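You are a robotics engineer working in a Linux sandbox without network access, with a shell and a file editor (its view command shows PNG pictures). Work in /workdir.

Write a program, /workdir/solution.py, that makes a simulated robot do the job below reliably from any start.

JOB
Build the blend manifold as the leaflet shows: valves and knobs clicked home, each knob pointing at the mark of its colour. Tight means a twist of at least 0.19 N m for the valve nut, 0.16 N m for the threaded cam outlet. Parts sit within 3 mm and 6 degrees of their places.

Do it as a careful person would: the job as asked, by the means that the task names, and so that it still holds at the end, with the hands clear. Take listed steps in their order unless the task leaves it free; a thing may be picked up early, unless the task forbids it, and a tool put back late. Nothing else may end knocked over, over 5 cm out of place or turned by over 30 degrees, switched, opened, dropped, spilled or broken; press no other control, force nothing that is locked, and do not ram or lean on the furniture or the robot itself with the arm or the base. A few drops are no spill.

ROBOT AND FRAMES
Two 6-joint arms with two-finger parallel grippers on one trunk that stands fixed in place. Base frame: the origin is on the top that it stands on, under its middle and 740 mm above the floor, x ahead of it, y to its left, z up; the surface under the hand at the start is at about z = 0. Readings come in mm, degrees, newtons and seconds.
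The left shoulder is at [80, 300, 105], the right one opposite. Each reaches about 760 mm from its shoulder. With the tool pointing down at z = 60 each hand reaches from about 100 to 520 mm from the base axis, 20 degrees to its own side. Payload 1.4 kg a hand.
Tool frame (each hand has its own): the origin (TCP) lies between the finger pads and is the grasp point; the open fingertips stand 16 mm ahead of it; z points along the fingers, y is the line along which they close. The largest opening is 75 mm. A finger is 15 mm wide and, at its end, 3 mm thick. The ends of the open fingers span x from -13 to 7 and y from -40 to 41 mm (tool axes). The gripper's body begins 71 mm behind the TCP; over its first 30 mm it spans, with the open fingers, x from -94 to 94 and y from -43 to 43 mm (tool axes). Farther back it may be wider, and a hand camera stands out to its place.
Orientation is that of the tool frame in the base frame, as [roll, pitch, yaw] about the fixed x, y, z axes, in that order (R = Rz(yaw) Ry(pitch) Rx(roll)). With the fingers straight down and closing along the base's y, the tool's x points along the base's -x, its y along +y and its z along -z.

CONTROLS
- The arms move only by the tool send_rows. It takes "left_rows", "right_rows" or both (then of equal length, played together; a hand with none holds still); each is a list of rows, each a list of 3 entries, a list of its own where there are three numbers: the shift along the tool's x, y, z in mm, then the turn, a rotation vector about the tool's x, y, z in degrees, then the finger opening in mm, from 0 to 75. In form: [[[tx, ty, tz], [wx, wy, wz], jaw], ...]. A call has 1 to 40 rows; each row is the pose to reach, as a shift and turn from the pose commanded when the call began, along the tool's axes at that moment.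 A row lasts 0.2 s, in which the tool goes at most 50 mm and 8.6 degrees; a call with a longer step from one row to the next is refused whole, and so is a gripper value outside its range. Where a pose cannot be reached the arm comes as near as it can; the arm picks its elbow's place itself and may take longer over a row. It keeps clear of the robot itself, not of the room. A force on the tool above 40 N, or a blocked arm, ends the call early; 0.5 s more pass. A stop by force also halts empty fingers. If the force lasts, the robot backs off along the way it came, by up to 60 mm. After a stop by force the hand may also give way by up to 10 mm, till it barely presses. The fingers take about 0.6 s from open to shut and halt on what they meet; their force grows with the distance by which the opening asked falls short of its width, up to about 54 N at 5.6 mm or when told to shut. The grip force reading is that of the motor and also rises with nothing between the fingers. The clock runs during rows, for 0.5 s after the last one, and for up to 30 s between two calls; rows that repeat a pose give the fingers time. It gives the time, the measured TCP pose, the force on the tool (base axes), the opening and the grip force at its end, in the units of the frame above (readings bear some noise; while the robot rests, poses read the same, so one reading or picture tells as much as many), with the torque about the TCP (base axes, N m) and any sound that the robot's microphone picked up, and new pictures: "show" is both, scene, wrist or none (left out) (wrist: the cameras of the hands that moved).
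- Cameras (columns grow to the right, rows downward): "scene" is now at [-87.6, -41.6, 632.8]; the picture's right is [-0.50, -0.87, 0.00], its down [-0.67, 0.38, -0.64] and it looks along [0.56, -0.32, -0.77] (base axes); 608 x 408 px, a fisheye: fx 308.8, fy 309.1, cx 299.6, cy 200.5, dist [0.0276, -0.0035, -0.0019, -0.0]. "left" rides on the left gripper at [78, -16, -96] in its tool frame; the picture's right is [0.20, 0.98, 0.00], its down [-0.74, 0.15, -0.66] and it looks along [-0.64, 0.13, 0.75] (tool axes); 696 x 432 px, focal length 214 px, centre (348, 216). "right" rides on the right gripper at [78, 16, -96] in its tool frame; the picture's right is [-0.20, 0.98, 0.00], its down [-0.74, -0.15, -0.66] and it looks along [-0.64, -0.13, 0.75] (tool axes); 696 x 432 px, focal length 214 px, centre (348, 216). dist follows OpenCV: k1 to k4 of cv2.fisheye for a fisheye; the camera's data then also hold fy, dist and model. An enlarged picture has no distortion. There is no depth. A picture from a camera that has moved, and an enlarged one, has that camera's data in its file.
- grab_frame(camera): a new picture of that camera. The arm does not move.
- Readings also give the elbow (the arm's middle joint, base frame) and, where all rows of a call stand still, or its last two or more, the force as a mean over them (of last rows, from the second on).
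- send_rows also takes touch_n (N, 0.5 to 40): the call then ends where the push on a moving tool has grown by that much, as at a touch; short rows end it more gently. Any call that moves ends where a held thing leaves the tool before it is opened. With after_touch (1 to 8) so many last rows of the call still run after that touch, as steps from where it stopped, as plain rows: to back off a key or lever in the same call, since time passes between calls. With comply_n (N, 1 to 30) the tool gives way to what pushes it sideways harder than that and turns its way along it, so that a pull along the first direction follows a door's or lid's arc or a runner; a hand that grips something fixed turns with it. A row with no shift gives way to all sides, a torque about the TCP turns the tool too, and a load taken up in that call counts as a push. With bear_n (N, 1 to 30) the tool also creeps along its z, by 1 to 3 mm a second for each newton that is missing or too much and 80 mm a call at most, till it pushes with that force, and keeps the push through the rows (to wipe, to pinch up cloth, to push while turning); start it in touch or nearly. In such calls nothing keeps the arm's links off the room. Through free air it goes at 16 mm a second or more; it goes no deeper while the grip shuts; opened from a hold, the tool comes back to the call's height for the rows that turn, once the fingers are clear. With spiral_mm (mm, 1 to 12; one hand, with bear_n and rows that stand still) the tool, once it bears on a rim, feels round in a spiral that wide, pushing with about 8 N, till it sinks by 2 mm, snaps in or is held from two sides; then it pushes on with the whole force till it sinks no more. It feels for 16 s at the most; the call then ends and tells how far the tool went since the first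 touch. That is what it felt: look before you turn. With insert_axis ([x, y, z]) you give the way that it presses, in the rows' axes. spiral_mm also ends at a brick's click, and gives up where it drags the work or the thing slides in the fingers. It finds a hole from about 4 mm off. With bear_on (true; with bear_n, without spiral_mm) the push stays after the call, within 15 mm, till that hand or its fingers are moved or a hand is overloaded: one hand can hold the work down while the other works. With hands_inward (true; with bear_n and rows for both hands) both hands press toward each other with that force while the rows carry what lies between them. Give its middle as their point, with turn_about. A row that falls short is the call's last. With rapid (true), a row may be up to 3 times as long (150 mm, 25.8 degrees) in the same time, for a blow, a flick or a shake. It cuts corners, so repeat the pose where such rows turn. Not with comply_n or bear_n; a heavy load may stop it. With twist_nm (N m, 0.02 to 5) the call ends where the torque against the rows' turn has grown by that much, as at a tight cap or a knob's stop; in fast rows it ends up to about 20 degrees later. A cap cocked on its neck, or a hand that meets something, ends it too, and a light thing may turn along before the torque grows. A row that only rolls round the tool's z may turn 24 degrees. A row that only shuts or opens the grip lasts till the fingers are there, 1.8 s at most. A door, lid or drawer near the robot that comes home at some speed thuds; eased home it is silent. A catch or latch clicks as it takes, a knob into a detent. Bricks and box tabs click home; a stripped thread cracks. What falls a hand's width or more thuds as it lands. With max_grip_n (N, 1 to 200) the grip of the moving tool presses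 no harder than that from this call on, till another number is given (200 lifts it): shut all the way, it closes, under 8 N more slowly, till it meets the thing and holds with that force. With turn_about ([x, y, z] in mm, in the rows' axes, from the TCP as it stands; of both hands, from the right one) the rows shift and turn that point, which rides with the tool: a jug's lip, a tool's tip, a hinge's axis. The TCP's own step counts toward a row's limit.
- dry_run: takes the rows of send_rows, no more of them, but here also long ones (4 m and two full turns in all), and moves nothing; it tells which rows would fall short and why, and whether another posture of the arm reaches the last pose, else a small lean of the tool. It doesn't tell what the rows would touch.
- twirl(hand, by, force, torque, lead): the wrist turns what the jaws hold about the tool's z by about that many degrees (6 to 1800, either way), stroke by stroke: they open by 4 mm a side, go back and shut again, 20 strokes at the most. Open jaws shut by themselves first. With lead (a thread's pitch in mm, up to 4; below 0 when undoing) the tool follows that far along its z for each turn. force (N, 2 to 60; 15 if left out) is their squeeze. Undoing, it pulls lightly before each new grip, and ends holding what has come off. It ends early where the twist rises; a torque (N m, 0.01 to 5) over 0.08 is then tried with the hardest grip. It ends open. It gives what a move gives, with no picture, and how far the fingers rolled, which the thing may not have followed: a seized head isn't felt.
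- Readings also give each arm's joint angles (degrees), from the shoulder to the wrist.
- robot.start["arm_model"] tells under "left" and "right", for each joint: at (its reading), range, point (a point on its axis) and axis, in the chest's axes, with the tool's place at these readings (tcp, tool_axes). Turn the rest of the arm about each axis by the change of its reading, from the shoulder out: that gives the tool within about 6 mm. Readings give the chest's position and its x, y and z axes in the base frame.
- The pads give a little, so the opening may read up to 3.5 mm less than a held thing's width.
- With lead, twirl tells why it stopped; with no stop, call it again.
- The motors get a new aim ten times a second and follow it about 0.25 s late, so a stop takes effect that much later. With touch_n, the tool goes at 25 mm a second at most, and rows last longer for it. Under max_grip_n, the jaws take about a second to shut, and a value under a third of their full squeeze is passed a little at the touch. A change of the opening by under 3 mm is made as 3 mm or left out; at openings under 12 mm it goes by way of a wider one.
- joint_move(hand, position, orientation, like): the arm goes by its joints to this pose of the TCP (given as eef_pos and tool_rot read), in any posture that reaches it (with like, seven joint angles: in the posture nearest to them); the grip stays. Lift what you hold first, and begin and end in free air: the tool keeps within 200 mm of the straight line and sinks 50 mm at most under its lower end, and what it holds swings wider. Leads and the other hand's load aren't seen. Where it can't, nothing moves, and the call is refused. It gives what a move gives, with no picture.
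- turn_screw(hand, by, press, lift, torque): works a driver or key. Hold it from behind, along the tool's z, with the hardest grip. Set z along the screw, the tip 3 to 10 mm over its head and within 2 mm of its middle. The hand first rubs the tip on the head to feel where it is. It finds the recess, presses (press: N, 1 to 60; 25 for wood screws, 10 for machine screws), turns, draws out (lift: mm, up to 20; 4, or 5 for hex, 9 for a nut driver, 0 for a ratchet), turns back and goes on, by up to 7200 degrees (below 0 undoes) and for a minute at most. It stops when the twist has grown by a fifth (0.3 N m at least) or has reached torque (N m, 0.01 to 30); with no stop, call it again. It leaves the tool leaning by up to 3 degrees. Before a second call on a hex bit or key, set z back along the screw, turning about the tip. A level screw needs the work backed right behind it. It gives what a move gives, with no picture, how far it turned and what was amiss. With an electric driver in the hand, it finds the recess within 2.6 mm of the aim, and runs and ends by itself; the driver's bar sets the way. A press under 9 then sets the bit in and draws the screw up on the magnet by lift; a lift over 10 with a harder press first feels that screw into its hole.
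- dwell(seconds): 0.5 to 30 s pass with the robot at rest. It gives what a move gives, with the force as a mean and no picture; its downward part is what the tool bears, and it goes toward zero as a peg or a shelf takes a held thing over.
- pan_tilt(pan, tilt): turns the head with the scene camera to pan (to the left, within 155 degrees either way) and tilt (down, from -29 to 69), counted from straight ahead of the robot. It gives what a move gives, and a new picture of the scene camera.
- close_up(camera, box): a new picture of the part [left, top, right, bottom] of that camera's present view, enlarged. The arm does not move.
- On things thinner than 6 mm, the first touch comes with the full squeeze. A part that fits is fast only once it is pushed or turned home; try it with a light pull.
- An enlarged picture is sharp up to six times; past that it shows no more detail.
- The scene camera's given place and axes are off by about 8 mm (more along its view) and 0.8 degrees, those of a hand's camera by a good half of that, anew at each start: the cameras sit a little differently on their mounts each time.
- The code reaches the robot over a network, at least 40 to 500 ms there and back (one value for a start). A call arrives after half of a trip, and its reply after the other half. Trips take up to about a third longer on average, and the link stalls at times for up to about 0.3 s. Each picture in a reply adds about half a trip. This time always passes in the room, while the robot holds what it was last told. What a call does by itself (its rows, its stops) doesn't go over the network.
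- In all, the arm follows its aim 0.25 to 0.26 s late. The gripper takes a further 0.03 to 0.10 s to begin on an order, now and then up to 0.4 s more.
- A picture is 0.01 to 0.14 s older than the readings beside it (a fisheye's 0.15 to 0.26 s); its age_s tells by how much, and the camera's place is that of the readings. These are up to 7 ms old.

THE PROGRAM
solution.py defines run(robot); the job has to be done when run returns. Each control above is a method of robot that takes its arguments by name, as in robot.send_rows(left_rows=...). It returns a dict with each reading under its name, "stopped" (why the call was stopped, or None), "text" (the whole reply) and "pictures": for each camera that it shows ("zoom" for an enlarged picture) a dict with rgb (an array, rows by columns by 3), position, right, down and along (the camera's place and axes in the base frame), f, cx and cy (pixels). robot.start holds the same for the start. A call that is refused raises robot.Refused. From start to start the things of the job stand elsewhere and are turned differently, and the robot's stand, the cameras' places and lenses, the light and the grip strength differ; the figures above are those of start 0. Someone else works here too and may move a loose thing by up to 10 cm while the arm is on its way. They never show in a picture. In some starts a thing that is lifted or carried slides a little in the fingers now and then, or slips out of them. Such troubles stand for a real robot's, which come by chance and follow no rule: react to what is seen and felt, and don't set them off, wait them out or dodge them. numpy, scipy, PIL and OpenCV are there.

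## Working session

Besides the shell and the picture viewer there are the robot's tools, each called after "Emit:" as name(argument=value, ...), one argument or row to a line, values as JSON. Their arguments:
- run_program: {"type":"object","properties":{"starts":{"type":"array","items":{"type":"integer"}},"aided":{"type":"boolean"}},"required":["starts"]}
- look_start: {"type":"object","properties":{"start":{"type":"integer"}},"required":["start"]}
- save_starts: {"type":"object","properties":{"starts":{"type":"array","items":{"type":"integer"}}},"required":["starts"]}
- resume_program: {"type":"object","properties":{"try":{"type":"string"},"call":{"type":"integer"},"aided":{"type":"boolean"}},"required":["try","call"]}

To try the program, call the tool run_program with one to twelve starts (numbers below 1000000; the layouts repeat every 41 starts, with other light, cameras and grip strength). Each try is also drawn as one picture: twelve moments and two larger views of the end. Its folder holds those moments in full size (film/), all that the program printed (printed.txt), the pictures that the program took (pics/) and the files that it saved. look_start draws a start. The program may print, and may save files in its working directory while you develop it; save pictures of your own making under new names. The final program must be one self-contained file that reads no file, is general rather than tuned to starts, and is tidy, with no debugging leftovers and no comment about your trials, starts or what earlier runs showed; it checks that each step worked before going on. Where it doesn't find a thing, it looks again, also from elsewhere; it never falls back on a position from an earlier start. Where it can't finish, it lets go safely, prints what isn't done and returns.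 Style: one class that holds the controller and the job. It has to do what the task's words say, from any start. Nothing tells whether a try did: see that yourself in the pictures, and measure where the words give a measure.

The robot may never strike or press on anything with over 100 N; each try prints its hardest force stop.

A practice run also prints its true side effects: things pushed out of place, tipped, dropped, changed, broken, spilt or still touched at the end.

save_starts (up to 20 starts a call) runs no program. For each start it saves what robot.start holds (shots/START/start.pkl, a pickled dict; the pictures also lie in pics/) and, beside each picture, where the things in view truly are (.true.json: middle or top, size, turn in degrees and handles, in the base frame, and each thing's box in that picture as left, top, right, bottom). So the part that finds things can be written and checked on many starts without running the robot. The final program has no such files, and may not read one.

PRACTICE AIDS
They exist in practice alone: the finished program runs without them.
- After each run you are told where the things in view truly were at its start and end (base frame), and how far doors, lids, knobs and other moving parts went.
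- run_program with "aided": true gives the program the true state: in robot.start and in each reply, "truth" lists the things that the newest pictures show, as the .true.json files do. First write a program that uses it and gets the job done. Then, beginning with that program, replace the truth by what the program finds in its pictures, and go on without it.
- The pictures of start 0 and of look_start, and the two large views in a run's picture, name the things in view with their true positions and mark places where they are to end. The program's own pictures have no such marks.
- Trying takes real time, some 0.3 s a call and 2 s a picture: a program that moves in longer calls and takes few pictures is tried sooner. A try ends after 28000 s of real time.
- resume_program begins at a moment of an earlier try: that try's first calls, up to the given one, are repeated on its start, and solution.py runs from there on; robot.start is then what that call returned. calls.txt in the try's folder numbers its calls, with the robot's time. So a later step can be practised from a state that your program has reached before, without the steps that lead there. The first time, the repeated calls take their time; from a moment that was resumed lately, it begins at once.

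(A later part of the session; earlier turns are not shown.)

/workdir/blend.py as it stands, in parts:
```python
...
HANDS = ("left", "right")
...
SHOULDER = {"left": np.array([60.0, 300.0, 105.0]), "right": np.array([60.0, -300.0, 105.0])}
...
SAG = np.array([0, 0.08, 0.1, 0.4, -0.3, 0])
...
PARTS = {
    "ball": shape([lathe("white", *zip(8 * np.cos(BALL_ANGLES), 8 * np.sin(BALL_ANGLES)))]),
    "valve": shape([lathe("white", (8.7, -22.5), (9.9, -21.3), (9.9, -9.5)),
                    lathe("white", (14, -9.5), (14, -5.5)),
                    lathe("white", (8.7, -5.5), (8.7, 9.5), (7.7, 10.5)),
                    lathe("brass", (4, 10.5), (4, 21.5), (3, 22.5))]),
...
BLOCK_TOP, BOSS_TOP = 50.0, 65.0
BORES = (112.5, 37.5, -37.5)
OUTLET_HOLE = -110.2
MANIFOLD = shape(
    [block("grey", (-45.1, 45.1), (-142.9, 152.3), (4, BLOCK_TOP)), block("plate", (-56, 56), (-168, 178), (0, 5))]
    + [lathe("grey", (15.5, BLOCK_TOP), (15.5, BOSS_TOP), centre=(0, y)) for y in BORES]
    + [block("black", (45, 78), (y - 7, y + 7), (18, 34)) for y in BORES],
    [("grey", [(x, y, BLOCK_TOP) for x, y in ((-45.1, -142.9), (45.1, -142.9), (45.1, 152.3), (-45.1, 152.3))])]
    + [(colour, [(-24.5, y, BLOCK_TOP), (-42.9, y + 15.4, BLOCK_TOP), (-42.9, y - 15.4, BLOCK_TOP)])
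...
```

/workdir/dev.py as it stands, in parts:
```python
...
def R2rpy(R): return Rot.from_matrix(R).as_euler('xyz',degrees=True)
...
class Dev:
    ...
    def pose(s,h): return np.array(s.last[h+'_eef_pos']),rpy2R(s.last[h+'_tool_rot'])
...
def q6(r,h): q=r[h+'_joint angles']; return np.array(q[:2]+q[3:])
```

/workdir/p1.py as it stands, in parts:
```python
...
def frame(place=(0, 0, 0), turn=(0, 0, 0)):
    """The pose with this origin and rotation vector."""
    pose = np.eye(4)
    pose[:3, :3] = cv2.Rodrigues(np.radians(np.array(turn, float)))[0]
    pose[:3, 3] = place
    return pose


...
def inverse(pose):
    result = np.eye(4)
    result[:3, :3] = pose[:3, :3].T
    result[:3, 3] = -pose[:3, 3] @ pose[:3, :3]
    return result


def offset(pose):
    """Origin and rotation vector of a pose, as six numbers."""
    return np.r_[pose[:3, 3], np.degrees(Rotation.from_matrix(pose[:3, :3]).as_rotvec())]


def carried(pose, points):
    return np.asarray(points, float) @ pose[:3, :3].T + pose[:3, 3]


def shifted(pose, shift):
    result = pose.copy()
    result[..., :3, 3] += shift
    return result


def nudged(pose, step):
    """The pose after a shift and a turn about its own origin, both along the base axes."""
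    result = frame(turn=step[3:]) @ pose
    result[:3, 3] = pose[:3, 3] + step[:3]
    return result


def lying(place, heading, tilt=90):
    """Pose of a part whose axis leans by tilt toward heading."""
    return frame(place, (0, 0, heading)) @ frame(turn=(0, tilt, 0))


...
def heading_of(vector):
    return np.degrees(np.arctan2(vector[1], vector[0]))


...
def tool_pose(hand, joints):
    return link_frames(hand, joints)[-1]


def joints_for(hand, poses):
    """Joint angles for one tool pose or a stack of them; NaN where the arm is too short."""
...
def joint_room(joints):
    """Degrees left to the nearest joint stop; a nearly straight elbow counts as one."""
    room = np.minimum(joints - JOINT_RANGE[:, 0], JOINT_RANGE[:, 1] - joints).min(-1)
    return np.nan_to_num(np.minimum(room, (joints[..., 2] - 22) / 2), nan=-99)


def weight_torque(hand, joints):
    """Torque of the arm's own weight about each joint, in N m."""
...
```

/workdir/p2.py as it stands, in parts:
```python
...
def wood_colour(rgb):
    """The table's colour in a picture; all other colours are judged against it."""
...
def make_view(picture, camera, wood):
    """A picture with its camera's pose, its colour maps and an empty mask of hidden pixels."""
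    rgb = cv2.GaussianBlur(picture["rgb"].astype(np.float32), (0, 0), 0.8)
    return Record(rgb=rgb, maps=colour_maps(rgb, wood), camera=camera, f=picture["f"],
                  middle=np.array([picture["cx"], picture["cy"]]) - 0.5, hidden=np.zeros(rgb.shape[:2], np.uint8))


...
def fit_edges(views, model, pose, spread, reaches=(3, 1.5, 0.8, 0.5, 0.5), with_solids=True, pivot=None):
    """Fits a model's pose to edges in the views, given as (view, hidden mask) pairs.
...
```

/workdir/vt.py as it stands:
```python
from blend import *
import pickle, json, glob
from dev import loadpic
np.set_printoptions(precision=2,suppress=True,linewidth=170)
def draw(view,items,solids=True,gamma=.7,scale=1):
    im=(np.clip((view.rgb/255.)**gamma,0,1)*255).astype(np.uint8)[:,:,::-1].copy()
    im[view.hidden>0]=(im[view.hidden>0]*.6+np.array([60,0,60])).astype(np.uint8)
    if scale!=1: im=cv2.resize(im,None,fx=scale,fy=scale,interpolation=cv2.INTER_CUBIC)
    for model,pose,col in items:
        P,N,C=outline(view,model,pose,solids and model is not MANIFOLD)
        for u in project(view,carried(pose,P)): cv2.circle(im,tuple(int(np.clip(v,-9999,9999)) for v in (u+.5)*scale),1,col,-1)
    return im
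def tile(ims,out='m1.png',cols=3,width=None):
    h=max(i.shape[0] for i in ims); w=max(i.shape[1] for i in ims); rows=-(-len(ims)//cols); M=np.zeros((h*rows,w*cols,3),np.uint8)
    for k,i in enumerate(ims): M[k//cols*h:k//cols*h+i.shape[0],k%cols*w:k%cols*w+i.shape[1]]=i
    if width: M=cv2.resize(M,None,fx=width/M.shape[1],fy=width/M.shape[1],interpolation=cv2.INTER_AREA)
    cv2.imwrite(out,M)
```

View /workdir/m1.png

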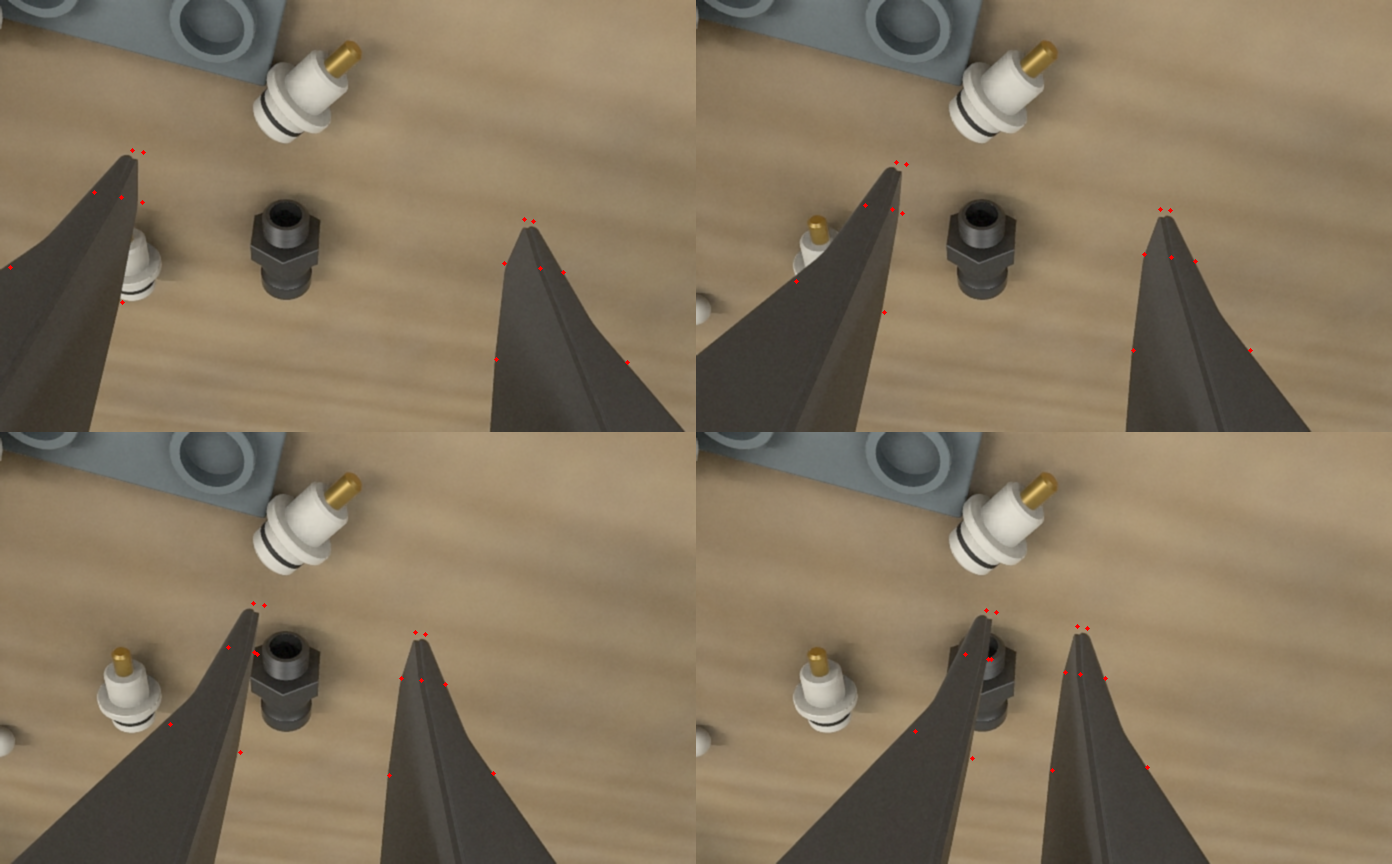

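```bash
cd /workdir && python - <<'E'
import json
t=json.load(open('shots/0/pics/000_scene.true.json'))
for k in t['things']: print(k['name'],k['centre'],k['yaw'],k['tilt'])
E
cat > mech.py <<'E'
from vt import *
from dev import q6
def mk(R,p):
    T=np.eye(4); T[:3,:3]=Rotation.from_matrix(R).as_matrix(); T[:3,3]=p; return T
MO={'left':frame((78.2,-16.1,-96.2),(-34.35,-27.95,74.7)),'right':frame((78.1,16.1,-96.1),(-29.51,-36.24,96.81))}
OFF={'left':np.array([.11,.58,-.04,1.61,1.32,.05]),'right':np.array([0,-.06,-.63,.39,.34,1.68])}
MT={'left':[4.5,2.5,-3.7,.55,0,-.15],'right':[4.4,-1.8,-3.2,-.17,.59,.28]}
DOWN=np.diag([-1.,1,-1,1])
def dn(p,yaw,tilt=0): return frame(p,(0,0,yaw))@DOWN@frame(turn=(0,-tilt,0))
def out(h,p): return heading_of(np.array(p)-SHOULDER[h])
class M:
    def __init__(s,robot):
        s.r=robot; s.last=dict(robot.start); s.jaw={h:75 for h in HANDS}; s.log=[]; s.f=open('log.txt','w'); s.ims=[]
        s.wood={'left':None,'right':None}; s.man=frame((299,-204,0))
    def pr(s,*a): print(*a,file=s.f,flush=True)
    def true(s,h):
        q=q6(s.last,h); return tool_pose(h,q+OFF[h]+SAG*weight_torque(h,q))
    def read(s,h): return tool_pose(h,q6(s.last,h))
    def cmd(s,h,T):
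        q=joints_for(h,T); assert joint_room(q)>0,(q,T); return q-OFF[h]-SAG*weight_torque(h,q)
    def show(s,h,tag):
        r=s.last; T=s.true(h); known=('time_s','left_','right_','chest','head pan','left joints','right joints','truth')
        s.pr(f'{tag:10s}',r['time_s'],T[:3,3].round(1),'z',np.degrees(T[:2,2]).round(1),'yaw',heading_of(-T[:3,0]).round(1),'F',r[h+'_contact_force'],'T',r[h+'_torque'],'w',r[h+'_width'],r[h+'_gripper_force'],r['stopped'] or '',[l for l in r['text'].split('\n') if l and not l.startswith(known)] or '')
    def call(s,name,h,tag='',**k):
        r=getattr(s.r,name)(**k); s.last.update(r); s.show(h,tag or name); return r
    def rows(s,h,rows,tag='',**k):
        rows=[[list(map(float,o[:3])),list(map(float,o[3:6])),float(s.jaw[h])] for o in rows]
        return s.call('send_rows',h,tag,**{h+'_rows':rows},**k)
    def goto(s,h,T,jaw=None,tag='goto'):
        if jaw is not None: s.jaw[h]=jaw
        q0,q1=q6(s.last,h),s.cmd(h,T); A=inverse(s.read(h)); n=int(np.ceil(np.abs(q1-q0).sum()/6))+1; n=min(n,39)
        return s.rows(h,[offset(A@tool_pose(h,q0+(q1-q0)*t)) for t in list(np.arange(1,n+1)/n)+[1]],tag)
    def line(s,h,T,jaw=None,step=15,tag='line',hold=1,**k):
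        if jaw is not None: s.jaw[h]=jaw
        o=offset(inverse(s.read(h))@tool_pose(h,s.cmd(h,T))); n=int(min(38,max(1,np.ceil(np.linalg.norm(o[:3])/step),np.ceil(np.linalg.norm(o[3:])/5))))
        return s.rows(h,[o*t for t in list(np.arange(1,n+1)/n)+[1]*hold],tag,**k)
    def rel(s,h,d,step=10,tag='rel',hold=1,jaw=None,turn=(0,0,0),**k):
        if jaw is not None: s.jaw[h]=jaw
        R=s.true(h)[:3,:3]; o=np.r_[np.array(d,float)@R,np.array(turn,float)@R]; n=int(min(38,max(1,np.ceil(np.linalg.norm(d)/step),np.ceil(np.linalg.norm(turn)/7))))
        return s.rows(h,[o*t for t in list(np.arange(1,n+1)/n)+[1]*hold],tag,**k)
    def grip(s,h,jaw,**k):
        s.jaw[h]=jaw; return s.rows(h,[np.zeros(6)]*3,'grip',**k)
    def cam(s,h): return s.true(h)@MO[h]@frame(MT[h][:3],MT[h][3:])
    def view(s,h,X=None,w=150):
        if s.wood[h] is None or X is None:
            p=s.r.grab_frame(camera=h)['pictures'][h]; s.wood[h]=wood_colour(p['rgb'])
        if X is not None:
            c=carried(inverse(s.cam(h)),X); u,v=np.array([348,216])+214*c[:2]/c[2]; hh=w*432/696
            u=np.clip(u,w/2,696-w/2); v=np.clip(v,hh/2,432-hh/2)
            p=s.r.close_up(camera=h,box=[int(u-w/2),int(v-hh/2),int(u+w/2),int(v+hh/2)])['pictures']['zoom']
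        v=make_view(p,s.cam(h),s.wood[h]); s.log.append(dict(p,cam=h,T=s.true(h),C=s.cam(h),wood=s.wood[h],w=s.last[h+'_width'])); return v
    def snap(s,h,X=None,w=150,items=()):
        v=s.view(h,X,w); s.ims.append(draw(v,items)); return v
    def fit(s,h,kind,T,spread=(6,6,1,5,5,10),w=150):
        v=s.view(h,T[:3,3],w); f=fit_edges([(v,v.hidden)],PARTS[kind],T,spread,(8,6,4,3,2,1.5,.8,.5,.5))
        s.ims.append(draw(v,[(PARTS[kind],f.pose,(0,0,255))])); s.pr('fit',kind,round(f.support,2),f.pose[:3,3].round(1),'axis',np.degrees(f.pose[:3,2]).round(1),'x',heading_of(f.pose[:3,0]).round(1)); return f.pose
    def fitman(s,h,X,w=260):
        v=s.view(h,X,w); f=fit_edges([(v,v.hidden)],MANIFOLD,s.man,(3,3,2,.5,.5,1),(4,3,1.5,.8,.5,.5),False,pivot=np.array(X,float))
        s.ims.append(draw(v,[(MANIFOLD,f.pose,(0,0,255))])); s.pr('man',round(f.support,2),offset(f.pose)); s.man=f.pose
    def scene(s,box):
        p=s.r.close_up(camera='scene',box=box)['pictures']['zoom']; s.ims.append(cv2.resize((np.clip((p['rgb']/255.)**.7,0,1)*255).astype(np.uint8)[:,:,::-1],(432,432)))
    def bore(s,i,z=BOSS_TOP): return carried(s.man,[0,(list(BORES)+[OUTLET_HOLE])[i],z])
    def end(s):
        pickle.dump(s.log,open('log.pkl','wb'))
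        if s.ims: tile(s.ims,'/workdir/m1.png',cols=3,width=1500)
E
cat > solution.py <<'E'
import sys; sys.path.insert(0,'/workdir')
from mech import *
def run(robot):
    m=M(robot); h='right'
    try:
        # stiffness on the manifold top
        p=carried(m.man,[20,0,BLOCK_TOP+16]); y=out(h,p)
        m.goto(h,dn(p+[0,0,60],y),jaw=0); m.line(h,dn(p+[0,0,10],y))
        m.fitman(h,p-[20,0,16])
        m.line(h,dn(p+[0,0,4],y))
        for i in range(12): 
            r=m.rel(h,[0,0,-1.5],tag='push',hold=2)
            if r['stopped'] or r['right_contact_force'][2]>30: break
        m.rel(h,[0,0,25]); m.line(h,dn(p+[0,0,10],y))
        m.rel(h,[0,0,-20],step=1.5,touch_n=4,tag='touch')
        m.rel(h,[0,0,0],tag='still')
        m.rows(h,[np.zeros(6)]*10,'bear10',bear_n=10)
        m.rel(h,[0,0,0],tag='still')
        m.rows(h,[np.zeros(6)]*15,'bear25',bear_n=25)
        m.rel(h,[0,0,0],tag='still')
        m.rel(h,[0,0,25])
    finally: m.end()
E
```

```text
check ball [476.0, 63.0, 8.0] -139.0 0
metering valve [304.0, 201.0, 14.0] 130.0 90
valve nut [337.0, -437.0, 9.0] 37.0 0
blue knob [281.0, -708.0, 10.0] 76.0 0
metering valve [411.0, 132.0, 14.0] -174.0 90
valve nut [423.0, -329.0, 9.0] 15.0 0
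yellow knob [194.0, -427.0, 10.0] 56.0 0
metering valve [301.0, 74.0, 23.0] -61.0 90
valve nut [242.0, -505.0, 9.0] -99.0 0
green knob [340.0, -527.0, 10.0] 165.0 0
threaded cam outlet [391.0, 203.0, 14.0] 97.0 96
manifold parts board [253.0, 111.0, 9.0] -95.0 0
leaflet [581.0, -203.0, 133.0] -90.0 0
```

Emit:
run_program(
  starts=[0],
)

```text
start 0: the program ran to its end; ended at 44 s after 26 calls; force stops 0; side effects: none; picture: runs/009_start0/film.png
truly, at the start (base frame, mm): check ball middle [476.0, 63.0, 8.0], turned -139.0 degrees; metering valve middle [304.0, 201.0, 14.0], turned 130.0 degrees; valve nut middle [337.0, -437.0, 9.0], turned 37.0 degrees; blue knob middle [281.0, -708.0, 10.0], turned 76.0 degrees; metering valve middle [411.0, 132.0, 14.0], turned -174.0 degrees; valve nut middle [423.0, -329.0, 9.0], turned 15.0 degrees; yellow knob middle [194.0, -427.0, 10.0], turned 56.0 degrees; metering valve middle [301.0, 74.0, 23.0], turned -61.0 degrees; valve nut middle [242.0, -505.0, 9.0], turned -99.0 degrees; green knob middle [340.0, -527.0, 10.0], turned 165.0 degrees; threaded cam outlet middle [391.0, 203.0, 14.0], turned 97.0 degrees; manifold parts board middle [253.0, 111.0, 9.0], turned -95.0 degrees; leaflet middle [581.0, -203.0, 133.0], turned -90.0 degrees
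truly, at the end (base frame, mm): check ball middle [388.0, -2.0, 8.0], turned 64.0 degrees; check ball middle [476.0, 63.0, 8.0], turned -139.0 degrees; check ball middle [246.0, -10.0, 8.0], turned -83.0 degrees; metering valve middle [304.0, 201.0, 14.0], turned 130.0 degrees; valve nut middle [337.0, -437.0, 9.0], turned 37.0 degrees; blue knob middle [281.0, -708.0, 10.0], turned 76.0 degrees; metering valve middle [411.0, 132.0, 14.0], turned -174.0 degrees; valve nut middle [423.0, -329.0, 9.0], turned 15.0 degrees; metering valve middle [301.0, 74.0, 23.0], turned -61.0 degrees; threaded cam outlet middle [391.0, 203.0, 14.0], turned 97.0 degrees; leaflet middle [581.0, -203.0, 133.0], turned -90.0 degrees; manifold parts board middle [253.0, 111.0, 9.0], turned -95.0 degrees
```

```bash
cd /workdir && cat $(ls -d runs/* | tail -1)/log.txt
```

```text
goto       3.7 [ 318.2 -204.6  125.4] z [-0.2  0. ] yaw 20.7 F [-2.0, -0.7, -1.7] T [-0.03, 0.02, 0.0] w 0.0 39.4  
line       5.5 [ 319.4 -203.7   78.8] z [-0.1  0.1] yaw 20.4 F [0.1, -0.6, 0.4] T [-0.02, 0.04, 0.01] w 0.0 39.6  
man 0.91 [ 298.49 -203.83   -1.8    -0.43    0.95    0.07]
line       7.8 [ 317.9 -203.4   68.3] z [0.1 0. ] yaw 20.2 F [0.6, -0.2, 0.8] T [0.01, 0.0, 0.03] w 0.0 39.9  
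push       9.2 [ 318.  -204.    67.5] z [ 0.1 -0. ] yaw 20.1 F [-0.5, 0.5, 0.9] T [0.02, 0.04, 0.03] w 0.0 39.1  
push       10.6 [ 317.9 -204.    65.2] z [ 0.1 -0. ] yaw 20.1 F [-0.5, -0.3, 0.9] T [-0.03, 0.04, 0.01] w 0.0 39.7  
push       12.0 [ 318.  -203.9   63.9] z [0.1 0. ] yaw 20.1 F [0.0, 0.4, 0.5] T [0.0, 0.04, 0.0] w 0.0 39.6  
push       13.4 [ 318.7 -203.7   62.8] z [0.1 0. ] yaw 20.1 F [-0.1, 0.5, 0.8] T [-0.01, 0.0, -0.03] w 0.0 39.2  
push       14.9 [ 318.8 -203.6   61.4] z [0.1 0. ] yaw 20.1 F [-0.2, -0.5, 1.6] T [-0.02, 0.01, 0.01] w 0.0 39.6  
push       16.4 [ 318.4 -203.3   60.6] z [0.1 0. ] yaw 20.2 F [2.6, 0.4, 7.4] T [-0.02, 0.07, 0.03] w 0.0 39.0  
push       17.8 [ 318.6 -203.7   60.6] z [0.1 0. ] yaw 20.1 F [2.7, 0.2, 9.5] T [-0.02, 0.04, 0.03] w 0.0 39.4  
push       19.3 [ 318.  -203.4   60.2] z [ 0.1 -0. ] yaw 20.2 F [0.9, 0.6, 10.8] T [0.02, 0.05, 0.06] w 0.0 39.6  
push       20.7 [ 318.5 -203.8   60.2] z [0.2 0. ] yaw 20.1 F [2.8, 0.3, 15.1] T [-0.02, 0.09, -0.01] w 0.0 39.1  
push       22.1 [ 318.2 -203.9   59.4] z [0.3 0.1] yaw 20.1 F [2.9, 1.8, 21.1] T [-0.02, 0.09, 0.01] w 0.0 40.1  
push       23.6 [ 318.1 -203.4   59.4] z [0.3 0.1] yaw 20.2 F [2.4, 0.5, 22.6] T [0.0, 0.11, 0.01] w 0.0 39.6  
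push       25.0 [ 316.1 -204.1   57.9] z [-0.1 -0.1] yaw 20.2 F [2.4, 1.0, 25.7] T [0.02, 0.1, 0.02] w 0.0 39.0  
rel        26.6 [ 319.6 -203.4   73.4] z [0.1 0. ] yaw 20.1 F [-0.4, 0.6, -1.7] T [0.04, 0.01, 0.0] w 0.0 39.6  
line       27.8 [ 318.5 -204.3   76.4] z [0.1 0. ] yaw 20.0 F [1.1, 0.2, -1.1] T [0.01, 0.02, 0.01] w 0.0 39.5  
touch      31.4 [ 317.6 -204.6   60.8] z [-0.  -0.1] yaw 20.0 F [0.3, 0.1, 1.8] T [-0.01, 0.0, -0.03] w 0.0 39.4 stopped in row 14 (right hand): the force on the tool changed by as much as was asked; the commanded pose now lies on the row's line, as far along as the tool got ["stopped in row 14 (right hand): the force on the tool changed by as much as was asked; the commanded pose now lies on the row's line, as far along as the tool got"]
still      32.7 [ 317.6 -204.6   60.8] z [-0.  -0.1] yaw 20.0 F [0.5, 0.1, 0.9] T [-0.03, 0.01, 0.03] w 0.0 39.6  
bear10     35.5 [ 318.  -205.    60.4] z [0.2 0. ] yaw 19.9 F [-0.9, 0.2, 8.6] T [-0.03, 0.02, -0.03] w 0.0 39.8  
still      36.7 [ 318.  -205.    60.4] z [0.2 0. ] yaw 19.9 F [-0.5, -0.2, 8.4] T [-0.01, 0.02, -0.03] w 0.0 39.7  
bear25     40.6 [ 316.3 -206.1   58.1] z [ 0.1 -0. ] yaw 19.8 F [3.9, 0.9, 25.8] T [-0.04, 0.12, -0.04] w 0.0 39.0  
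still      41.8 [ 316.3 -206.1   58.1] z [ 0.1 -0. ] yaw 19.8 F [3.6, 1.1, 26.9] T [-0.04, 0.12, 0.05] w 0.0 39.0  
rel        43.4 [ 318.3 -204.9   73.7] z [-0.  -0.1] yaw 20.0 F [0.0, 0.5, -0.6] T [0.05, -0.04, -0.02] w 0.0 40.0  
```

```bash
cd /workdir && cat >> mech.py <<'E'

def search(h,poses):
    best=max(poses,key=lambda T:min(joint_room(joints_for(h,T)),joint_room(joints_for(h,shifted(T,[0,0,40]))))); return best
E
cat > solution.py <<'E'
import sys; sys.path.insert(0,'/workdir')
from mech import *
def run(robot):
    m=M(robot); h='right'
    try:
        p=np.array([388,-2,8.]); y=out(h,p)
        m.goto(h,dn([300,-300,140],0),jaw=36)
        m.goto(h,dn(p+[-10,-10,110],y,20)); m.line(h,dn(p+[0,0,45],y,10))
        B=m.fit(h,'ball',frame(p),(6,6,.1,1,1,1)); p=B[:3,3]
        m.line(h,dn(p+[0,0,20],y)); m.line(h,dn(p+[0,0,12],y)); m.grip(h,0,max_grip_n=20)
        m.rel(h,[0,0,50]); m.line(h,dn(p+[-20,-20,110],y,10)); 
        B=m.fit(h,'ball',m.true(h)@frame((0,0,12)),(4,4,4,1,1,1)); inh=carried(inverse(m.true(h)),B[:3,3]); m.pr('in hand',inh)
        b=m.bore(0); y=out(h,b); m.line(h,dn(b+[0,0,45],y)); m.fitman(h,b); b=m.bore(0)
        T=dn(b+[0,0,8],y)@frame(-inh); m.line(h,T); m.line(h,T); m.snap(h,b)
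        m.grip(h,26); m.snap(h,b); m.rel(h,[0,0,40]); m.line(h,dn(b+[40,10,70],y,-10)); m.snap(h,b)
        m.goto(h,dn([300,-330,140],0))
        h='left'; V=lying([411,132,14],-174); y=6
        m.line(h,dn([380,130,90],y,30),jaw=50); V=m.fit(h,'valve',V)
        y=heading_of(-V[:3,2]); g=carried(V,[0,0,2]); T=dn(g,y,45)@frame((0,0,-8))
        m.line(h,T@frame((0,0,-30))); V=m.fit(h,'valve',V)
        y=heading_of(-V[:3,2]); g=carried(V,[0,0,2]); T=dn(g,y,45)@frame((0,0,-8))
        m.line(h,T); m.line(h,T); m.grip(h,0,max_grip_n=200); H=inverse(m.true(h))@V; m.rel(h,[0,0,70])
        V=m.fit(h,'valve',m.true(h)@H,(4,4,4,8,8,8)); H2=inverse(m.true(h))@V; m.pr(offset(H),offset(H2))
        for yy in range(0,360,20):
            T=frame((410,20,22.5),(0,0,yy))@inverse(H2); m.pr(yy,joints_for(h,T),joints_for(h,shifted(T,[0,0,40])))
    finally: m.end()
E
```

```text
(no output)
```

Emit:
run_program(
  starts=[0],
)

```text
start 0: the program crashed; ended at 32 s after 19 calls; force stops 0; side effects: none; picture: runs/010_start0/film.png
truly, at the start (base frame, mm): check ball middle [476.0, 63.0, 8.0], turned -139.0 degrees; metering valve middle [304.0, 201.0, 14.0], turned 130.0 degrees; valve nut middle [337.0, -437.0, 9.0], turned 37.0 degrees; blue knob middle [281.0, -708.0, 10.0], turned 76.0 degrees; metering valve middle [411.0, 132.0, 14.0], turned -174.0 degrees; valve nut middle [423.0, -329.0, 9.0], turned 15.0 degrees; yellow knob middle [194.0, -427.0, 10.0], turned 56.0 degrees; metering valve middle [301.0, 74.0, 23.0], turned -61.0 degrees; valve nut middle [242.0, -505.0, 9.0], turned -99.0 degrees; green knob middle [340.0, -527.0, 10.0], turned 165.0 degrees; threaded cam outlet middle [391.0, 203.0, 14.0], turned 97.0 degrees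; manifold parts board middle [253.0, 111.0, 9.0], turned -95.0 degrees; leaflet middle [581.0, -203.0, 133.0], turned -90.0 degrees
truly, at the end (base frame, mm): check ball middle [302.0, -93.0, 34.0], turned 62.0 degrees; check ball middle [476.0, 63.0, 8.0], turned -139.0 degrees; check ball middle [246.0, -10.0, 8.0], turned -83.0 degrees; metering valve middle [304.0, 201.0, 14.0], turned 130.0 degrees; blue knob middle [281.0, -708.0, 10.0], turned 76.0 degrees; metering valve middle [411.0, 132.0, 14.0], turned -174.0 degrees; valve nut middle [423.0, -329.0, 9.0], turned 15.0 degrees; yellow knob middle [194.0, -427.0, 10.0], turned 56.0 degrees; metering valve middle [301.0, 74.0, 23.0], turned -61.0 degrees; valve nut middle [242.0, -505.0, 9.0], turned -99.0 degrees; green knob middle [340.0, -527.0, 10.0], turned 165.0 degrees; threaded cam outlet middle [391.0, 203.0, 14.0], turned 97.0 degrees; manifold parts board middle [253.0, 111.0, 9.0], turned -95.0 degrees; leaflet middle [581.0, -203.0, 133.0], turned -90.0 degrees
Traceback (most recent call last):
  File "solution.py", line 15, in run
    m.grip(h,26); m.snap(h,b); m.rel(h,[0,0,40]); m.line(h,dn(b+[40,10,70],y,-10)); m.snap(h,b)
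                                                  ~~~~~~^^^^^^^^^^^^^^^^^^^^^^^^^^
  File "/workdir/mech.py", line 35, in line
    o=offset(inverse(s.read(h))@tool_pose(h,s.cmd(h,T))); n=int(min(38,max(1,np.ceil(np.linalg.norm(o[:3])/step),np.ceil(np.linalg.norm(o[3:])/5))))
                                            ~~~~~^^^^^
  File "/workdir/mech.py", line 20, in cmd
    q=joints_for(h,T); assert joint_room(q)>0,(q,T); return q-OFF[h]-SAG*weight_torque(h,q)
                              ^^^^^^^^^^^^^^^
AssertionError: (array([ 38.35,  41.83,  47.89, 100.27,  90.48,  -2.71]), array([[ -0.74,  -0.66,  -0.13, 341.1 ],
       [ -0.65,   0.75,  -0.11, -81.99],
       [  0.17,   0.  ,  -0.98, 134.05],
       [  0.  ,   0.  ,   0.  ,   1.  ]]))
```

```bash
cd /workdir && cat $(ls -d runs/* | tail -1)/log.txt
```

```text
goto       3.1 [ 300.3 -300.8  137.7] z [-0.1 -0. ] yaw 0.2 F [2.6, 0.1, 0.4] T [-0.04, 0.03, -0.03] w 36.0 0.0  
goto       8.1 [378.3 -12.6 120.8] z [14.4 13.2] yaw 41.8 F [-0.7, -0.8, -0.5] T [-0.03, 0.04, -0.02] w 36.0 0.0  
line       10.1 [388.6  -1.4  52.5] z [7.7 6.9] yaw 42.2 F [-3.1, -3.3, -0.5] T [0.03, -0.01, 0.0] w 36.0 0.0  
fit ball 1.0 [386.9  -2.2   8. ] axis [ 0.   0.  57.3] x 0.0
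line       12.7 [387.   -2.6  30.2] z [-0.  -0.1] yaw 42.3 F [-3.9, -3.6, -0.9] T [0.02, 0.0, 0.01] w 36.0 0.1  
line       13.9 [385.7  -3.2  18.7] z [-0.2 -0.4] yaw 42.4 F [1.5, 1.5, 0.6] T [-0.01, 0.05, -0.03] w 36.0 0.2  
grip       16.8 [385.   -2.8  18.2] z [-0.1 -0.3] yaw 42.5 F [0.2, 0.4, -0.3] T [-0.01, 0.01, -0.01] w 14.6 16.3  
rel        18.8 [385.9  -3.   67.6] z [0.3 0.1] yaw 42.4 F [-2.9, -3.4, -0.7] T [-0.01, -0.04, -0.03] w 14.6 15.9  
line       21.2 [367.  -21.4 116.5] z [6.7 6.1] yaw 42.2 F [2.8, 2.2, 1.8] T [-0.01, 0.01, 0.02] w 14.6 15.8  
fit ball 0.36 [368.4 -17.4 106.7] axis [  6.7   6.1 -56.6] x -137.8
in hand [-2.17  2.07 10.31]
line       24.1 [301.3 -90.6 111.5] z [0.3 0.3] yaw 41.2 F [1.4, 2.3, 1.3] T [-0.02, -0.02, -0.03] w 14.6 16.2  
man 0.87 [ 300.48 -204.71   -0.58   -0.19    0.66    0.07]
line       26.1 [297.8 -95.9  82.7] z [-0.2 -0.2] yaw 40.9 F [1.5, 1.4, 0.5] T [0.03, 0.01, -0.02] w 14.6 16.0  
line       27.3 [301.3 -95.1  83.1] z [ 0.1 -0. ] yaw 40.7 F [-2.9, -2.0, -0.3] T [-0.02, -0.02, 0.01] w 14.6 16.0  
grip       29.3 [301.6 -94.1  83.3] z [0.1 0.1] yaw 40.8 F [-1.3, -1.3, -0.9] T [0.03, 0.02, -0.06] w 25.7 0.1  
rel        31.6 [303.  -94.  121.2] z [0.1 0.1] yaw 41.0 F [-0.4, 0.0, -1.0] T [0.02, -0.02, -0.02] w 25.7 0.0  
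```

View /workdir/m1.png

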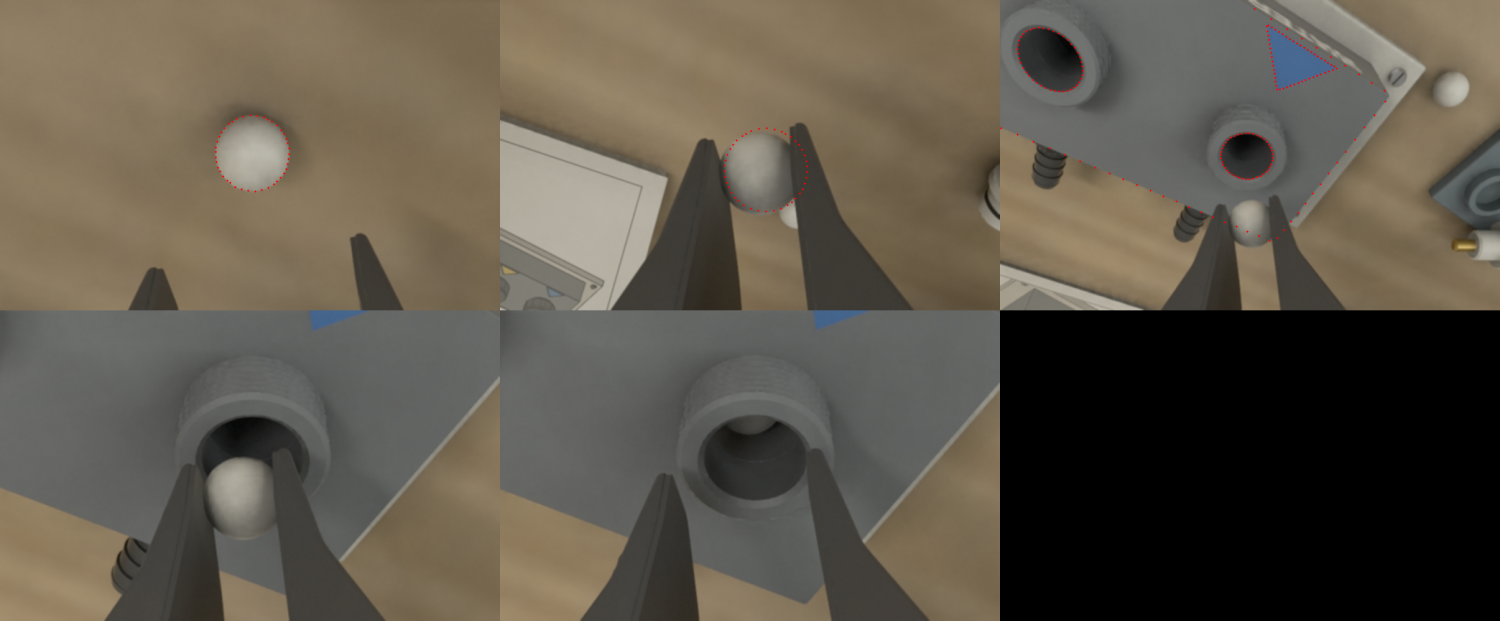

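```bash
cd /workdir && cat > solution.py <<'E'
import sys; sys.path.insert(0,'/workdir')
from mech import *
from dev import R2rpy
def run(robot):
    m=M(robot); rng=np.random.default_rng(1); D=[]
    for h,p in (('right',[330,-330,100]),('right',[480,-330,80]),('left',[260,330,100])):
        C=dn(p,-5); r=robot.joint_move(hand=h,position=list(map(float,p)),orientation=list(map(float,R2rpy(C[:3,:3])))); C0=C
        D.append((h,joints_for(h,C),q6(r,h),'jm',r[h+'_contact_force']))
        for i in range(22):
            a=(20,20,5,2,1)[i%5]
            T=nudged(C0 if a==20 else C,np.r_[rng.normal(size=3)*a*.6,rng.normal(size=3)*a*.1]); o=offset(inverse(C)@T); hold=(0,1,4)[i%3]
            r=robot.send_rows(**{h+'_rows':[[list(map(float,o[:3]*t)),list(map(float,o[3:]*t)),75] for t in [1/3,2/3,1]+[1]*hold]}); C=T
            D.append((h,joints_for(h,C),q6(r,h),f'{a} h{hold}',r[h+'_contact_force']))
            if i%4==0:
                r=robot.dwell(seconds=2); D.append((h,joints_for(h,C),q6(r,h),'dwell',r[h+'_contact_force']))
    pickle.dump(D,open('hyst.pkl','wb'))
E
```

```text
(no output)
```

Emit:
run_program(
  starts=[0,7],
)

```text
start 0: the program ran to its end; ended at 169 s after 87 calls; force stops 0; side effects: none; picture: runs/011_start0/film.png
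truly, at the start (base frame, mm): check ball middle [476.0, 63.0, 8.0], turned -139.0 degrees; metering valve middle [304.0, 201.0, 14.0], turned 130.0 degrees; valve nut middle [337.0, -437.0, 9.0], turned 37.0 degrees; blue knob middle [281.0, -708.0, 10.0], turned 76.0 degrees; metering valve middle [411.0, 132.0, 14.0], turned -174.0 degrees; valve nut middle [423.0, -329.0, 9.0], turned 15.0 degrees; yellow knob middle [194.0, -427.0, 10.0], turned 56.0 degrees; metering valve middle [301.0, 74.0, 23.0], turned -61.0 degrees; valve nut middle [242.0, -505.0, 9.0], turned -99.0 degrees; green knob middle [340.0, -527.0, 10.0], turned 165.0 degrees; threaded cam outlet middle [391.0, 203.0, 14.0], turned 97.0 degrees; manifold parts board middle [253.0, 111.0, 9.0], turned -95.0 degrees; leaflet middle [581.0, -203.0, 133.0], turned -90.0 degrees
truly, at the end (base frame, mm): check ball middle [476.0, 63.0, 8.0], turned -139.0 degrees; metering valve middle [304.0, 201.0, 14.0], turned 130.0 degrees; valve nut middle [337.0, -437.0, 9.0], turned 37.0 degrees; blue knob middle [281.0, -708.0, 10.0], turned 76.0 degrees; metering valve middle [411.0, 132.0, 14.0], turned -174.0 degrees; valve nut middle [423.0, -329.0, 9.0], turned 15.0 degrees; metering valve middle [301.0, 74.0, 23.0], turned -61.0 degrees; valve nut middle [242.0, -505.0, 9.0], turned -99.0 degrees; green knob middle [340.0, -527.0, 10.0], turned 165.0 degrees; threaded cam outlet middle [391.0, 203.0, 14.0], turned 97.0 degrees; leaflet middle [612.0, -207.0, 133.0], turned -86.0 degrees; manifold parts board middle [253.0, 111.0, 9.0], turned -95.0 degrees

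start 7: the program ran to its end; ended at 186 s after 87 calls; force stops 0; side effects: none; picture: runs/011_start7/film.png
truly, at the start (base frame, mm): check ball middle [403.0, 162.0, 8.0], turned -73.0 degrees; check ball middle [466.0, -106.0, 8.0], turned -56.0 degrees; metering valve middle [141.0, 192.0, 14.0], turned 13.0 degrees; valve nut middle [329.0, -581.0, 9.0], turned -74.0 degrees; blue knob middle [314.0, -666.0, 10.0], turned -123.0 degrees; metering valve middle [272.0, 113.0, 14.0], turned -173.0 degrees; valve nut middle [214.0, -605.0, 9.0], turned 63.0 degrees; yellow knob middle [419.0, -484.0, 10.0], turned -125.0 degrees; metering valve middle [291.0, 7.0, 11.0], turned 104.0 degrees; green knob middle [370.0, -414.0, 10.0], turned -108.0 degrees; threaded cam outlet middle [406.0, -90.0, 14.0], turned -130.0 degrees; leaflet middle [602.0, -236.0, 133.0], turned -90.0 degrees; manifold parts board middle [189.0, 110.0, 9.0], turned -105.0 degrees
truly, at the end (base frame, mm): check ball middle [403.0, 162.0, 8.0], turned -73.0 degrees; metering valve middle [141.0, 192.0, 14.0], turned 13.0 degrees; valve nut middle [329.0, -581.0, 9.0], turned -74.0 degrees; blue knob middle [314.0, -666.0, 10.0], turned -123.0 degrees; metering valve middle [272.0, 113.0, 14.0], turned -173.0 degrees; valve nut middle [214.0, -605.0, 9.0], turned 63.0 degrees; yellow knob middle [419.0, -484.0, 10.0], turned -125.0 degrees; metering valve middle [291.0, 7.0, 11.0], turned 104.0 degrees; green knob middle [370.0, -414.0, 10.0], turned -108.0 degrees; threaded cam outlet middle [406.0, -90.0, 14.0], turned -130.0 degrees; leaflet middle [624.0, -243.0, 133.0], turned -87.0 degrees; manifold parts board middle [189.0, 110.0, 9.0], turned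 -105.0 degrees
```

```bash
cd /workdir && python - <<'E'
from vt import *
import glob
for f in sorted(glob.glob('runs/*/hyst.pkl')):
    D=pickle.load(open(f,'rb')); print(f); prev=None
    for k,(h,qc,qm,tag,F) in enumerate(D):
        if 'start0' in f and k<30: print(f'{tag:7s}',(qc-prev).round(1) if prev is not None else '','lag',(qc-qm).round(2),(tool_pose(h,qc)-tool_pose(h,qm))[:3,3].round(1),F)
        prev=qc
    for seg in range(3):
        S=D[seg*29:(seg+1)*29]; QC=np.array([s[1] for s in S]); QM=np.array([s[2] for s in S]); d=np.diff(QC,axis=0); lag=(QC-QM)[1:]
        print(S[0][0],'pos',np.array([np.mean(lag[d[:,j]>.6,j]) for j in range(6)]),'neg',np.array([np.mean(lag[d[:,j]<-.6,j]) for j in range(6)]),'sd',np.array([np.std(lag[d[:,j]>.6,j]) for j in range(6)]))
E
```

```text
runs/011_start0/hyst.pkl
jm       lag [ 0.15  0.16 -0.02 -0.14  0.1   0.25] [ 0.7  0.5 -0.8] [-0.1, 0.0, 0.3]
20 h0   [ 3.4  2.1 -3.1  2.6  2.7  2.5] lag [ 0.02  0.2  -0.14  0.3   0.3   0.46] [-0.6 -0.4 -0.1] [-2.3, -0.6, -1.5]
dwell   [0. 0. 0. 0. 0. 0.] lag [-0.08  0.2  -0.04  0.3   0.3   0.46] [-1.1 -0.9 -0.5] [-2.3, -0.4, -1.2]
20 h1   [-2.4 -3.7  3.9 -1.8 -3.3 -2.6] lag [-0.25 -0.16  0.18 -0.3  -0.38 -0.24] [ 0.4 -0.3 -0.2] [2.4, -0.2, 1.4]
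5 h4    [-0.3 -0.4  0.8 -0.3 -0.3 -0.2] lag [-0.26 -0.05 -0.03 -0.15 -0.48 -0.41] [ 0.8 -0.2  0.2] [2.8, 1.2, 1.0]
2 h0    [-0.   0.  -0.   0.2  0.1 -0.2] lag [-0.16  0.18 -0.23  0.07 -0.4  -0.51] [ 0.8 -0.1  0.1] [1.4, 0.3, 0.0]
1 h1    [-0.2 -0.3  0.4 -0.1  0.  -0.2] lag [ 0.03  0.18 -0.26  0.02 -0.25 -0.25] [1.2 0.5 0.2] [2.1, -0.2, 0.3]
dwell   [0. 0. 0. 0. 0. 0.] lag [ 0.03  0.18 -0.26  0.02 -0.15 -0.25] [1.1 0.2 0.2] [1.4, 0.1, -0.1]
20 h4   [ -3.9  10.  -10.2   1.8  -3.   -4.1] lag [ 0.12  0.03 -0.18  0.35 -0.29 -0.17] [-0.4  1.4  0.8] [-1.9, 0.0, -0.2]
20 h0   [ -0.8 -10.7  10.8  -4.5   3.2   1.9] lag [ 0.09 -0.29  0.05 -0.14  0.17  0.47] [0.4 0.2 1. ] [3.0, 0.4, 0.4]
5 h1    [-0.6  0.1 -0.  -0.  -0.1 -0.3] lag [-0.1   0.01 -0.19 -0.07  0.11  0.14] [ 1.  -0.9  0.7] [1.9, -0.4, 0.1]
2 h4    [ 0.3  0.2 -0.3  0.2  0.2  0.4] lag [ 0.02  0.21 -0.49  0.24  0.32  0.44] [ 1.1 -0.7  1.1] [0.4, -0.4, -0.2]
dwell   [0. 0. 0. 0. 0. 0.] lag [ 0.02  0.21 -0.49  0.24  0.32  0.44] [ 1.1 -0.7  1.1] [0.6, -0.7, 0.0]
1 h0    [-0.1  0.  -0.2  0.  -0.  -0.1] lag [ 0.    0.22 -0.25  0.26  0.29  0.36] [-0.1 -0.6  0.1] [-1.9, 0.9, -0.7]
20 h1   [ 6.3  3.2 -0.  -0.6  2.7  5.5] lag [-0.    0.15 -0.16 -0.05  0.24  0.13] [ 0.9 -0.7 -0.1] [-0.4, -0.1, 1.1]
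20 h4   [-0.2  2.7 -1.   0.6 -2.6 -0.6] lag [ 0.09  0.27 -0.18  0.3  -0.12 -0.22] [-0.4  0.6 -0.3] [-0.8, 0.9, -0.2]
5 h0    [ 0.  -0.7  0.7 -0.1 -0.5  0.7] lag [-0.   -0.36  0.21  0.09 -0.21  0.21] [-1.2  0.9  1. ] [3.2, -0.3, 1.5]
dwell   [0. 0. 0. 0. 0. 0.] lag [-0.   -0.36  0.21  0.09 -0.21  0.21] [-1.2  0.9  1. ] [1.7, 0.3, 0.0]
2 h1    [-0.2 -0.4  0.2 -0.1 -0.1  0.1] lag [ 0.03 -0.21 -0.04  0.07 -0.08  0.28] [0.1 0.6 1.1] [2.6, -0.2, 1.4]
1 h4    [ 0.1  0.2 -0.1 -0.   0.   0. ] lag [ 0.12 -0.05 -0.14  0.05 -0.08  0.32] [0.6 1.  0.8] [0.9, 0.3, 0.3]
20 h0   [-0.9  1.7 -6.1  4.4  1.5  2.1] lag [ 0.1  -0.01  0.02  0.27  0.24  0.41] [-1.2  0.2  0.2] [-2.0, 0.7, 0.3]
20 h1   [-0.6 -5.1  9.3 -7.4 -1.5 -6.8] lag [-0.11 -0.24  0.27 -0.34 -0.42 -0.23] [ 0.2  0.5 -0.2] [1.7, 0.2, 0.8]
dwell   [0. 0. 0. 0. 0. 0.] lag [-0.11 -0.14  0.17 -0.34 -0.42 -0.23] [ 0.7  0.5 -0.3] [2.6, 0.2, 0.6]
5 h4    [ 0.1 -0.6 -0.2  0.4 -0.2  0.9] lag [ 0.03 -0.29  0.11 -0.06 -0.44  0.27] [-0.   1.6  0.8] [0.5, 0.4, -1.4]
2 h0    [ 0.   0.4 -0.3 -0.1 -0.  -0.1] lag [-0.15  0.06  0.18 -0.21 -0.48  0.03] [ 0.1  0.7 -1.1] [-2.6, 0.8, -1.3]
1 h1    [-0.  -0.1  0.2 -0.2 -0.1 -0.1] lag [-0.07 -0.01 -0.05 -0.1  -0.34 -0.06] [0.8 0.5 0.2] [0.0, -0.8, -0.9]
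20 h4   [-3.2 11.5 -9.6  5.1  0.7 -0.1] lag [-0.31  0.2  -0.2   0.31  0.03 -0.23] [-0.7 -1.8  0. ] [-2.2, 1.0, 0.3]
dwell   [0. 0. 0. 0. 0. 0.] lag [-0.31  0.2  -0.2   0.31  0.03 -0.23] [-0.7 -1.8  0. ] [-1.9, 0.5, 0.0]
20 h0   [  5.  -14.1  11.6  -3.6   1.4   1.9] lag [-0.14 -0.46  0.64 -0.56  0.25 -0.01] [-0.7 -1.3 -0.8] [2.6, -0.5, 1.4]
jm      [  0.3  41.9 -59.1  17.9  -0.9   1.3] lag [-0.07  0.48 -0.32 -0.46  0.2   0.53] [ 2.8 -0.9 -2.6] [-6.9, 0.5, -0.8]
right pos [-0.04  0.14  0.22  0.31  0.2   0.28] neg [-0.06 -0.3  -0.14 -0.28 -0.3  -0.21] sd [0.07 0.1  0.21 0.03 0.09 0.17]
right pos [ 0.84  2.72 -4.41  5.1   0.93  0.92] neg [ 0.59  1.73 -5.55  4.29  0.38  0.26] sd [0.42 2.33 2.43 2.84 0.27 0.27]
left pos [0.16 0.1  0.16 0.26 0.31 0.29] neg [-0.02 -0.09 -0.06 -0.41 -0.2  -0.29] sd [0.07 0.17 0.09 0.12 0.09 0.14]
runs/011_start7/hyst.pkl
right pos [ 0.03  0.21 -0.16  0.33  0.24  0.28] neg [-0.06 -0.08 -0.26 -0.08 -0.23 -0.18] sd [0.16 0.14 0.2  0.26 0.05 0.16]
right pos [ 0.81  2.72 -4.57  5.51  0.9   0.78] neg [ 0.59  1.74 -5.57  4.27  0.44  0.48] sd [0.41 2.31 2.55 3.62 0.28 0.19]
left pos [0.18 0.14 0.11 0.19 0.36 0.41] neg [-0.09 -0.07 -0.16 -0.31 -0.38 -0.29] sd [0.17 0.12 0.27 0.16 0.17 0.15]
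```

```bash
cd /workdir && python - <<'E'
s=open('mech.py').read()
s=s.replace("s.wood={'left':None,'right':None}; s.man=frame((299,-204,0))","s.wood={'left':None,'right':None}; s.man=frame((300.5,-204.7,-1)); s.C={h:s.read(h) for h in HANDS}")
s=s.replace("""        return s.call('send_rows',h,tag,**{h+'_rows':rows},**k)
""","""        r=s.call('send_rows',h,tag,**{h+'_rows':rows},**k); s.C[h]=s.C[h]@frame(*rows[-1][:2])
        e=offset(inverse(s.C[h])@s.read(h))
        if r['stopped'] or 'bear_n' in k or (abs(r[h+'_contact_force'][2])<4 and (np.linalg.norm(e[:3])>3.5 or np.linalg.norm(e[3:])>1.5)): s.C[h]=s.read(h); s.pr('   sync',e)
        return r
""")
s=s.replace("A=inverse(s.read(h))","A=inverse(s.C[h])").replace("o=offset(inverse(s.read(h))@tool_pose","o=offset(inverse(s.C[h])@tool_pose").replace("q0,q1=q6(s.last,h),","q0,q1=joints_for(h,s.C[h]),")
s=s.replace("r['stopped'] or '',","(r['stopped'] or '')[:30],").replace("'right joints','truth')","'right joints','truth','stopped')")
open('mech.py','w').write(s)
E
cat > solution.py <<'E'
import sys; sys.path.insert(0,'/workdir')
from mech import *
def run(robot):
    m=M(robot); h='right'
    try:
        m.goto(h,dn([280,-330,140],0))
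        h='left'; V=lying([411,132,14],-174); y=6
        m.line(h,dn([380,130,90],y,30),jaw=50); V=m.fit(h,'valve',V)
        y=heading_of(-V[:3,2]); g=carried(V,[0,0,2]); T=dn(g,y,45)@frame((0,0,-8))
        m.line(h,T@frame((0,0,-30))); V=m.fit(h,'valve',V)
        y=heading_of(-V[:3,2]); g=carried(V,[0,0,2]); T=dn(g,y,45)@frame((0,0,-8))
        m.line(h,T); m.snap(h,g); m.grip(h,0,max_grip_n=200); H=inverse(m.true(h))@V; m.snap(h,g); m.rel(h,[0,0,70])
        V=m.fit(h,'valve',m.true(h)@H,(4,4,4,8,8,8)); H2=inverse(m.true(h))@V; m.pr(offset(H),offset(H2))
        for yy in range(0,360,20):
            T=frame((340,20,22.5),(0,0,yy))@inverse(H2); m.pr(yy,joints_for(h,T),joints_for(h,shifted(T,[0,0,40])))
    finally: m.end()
E
```

```text
(no output)
```

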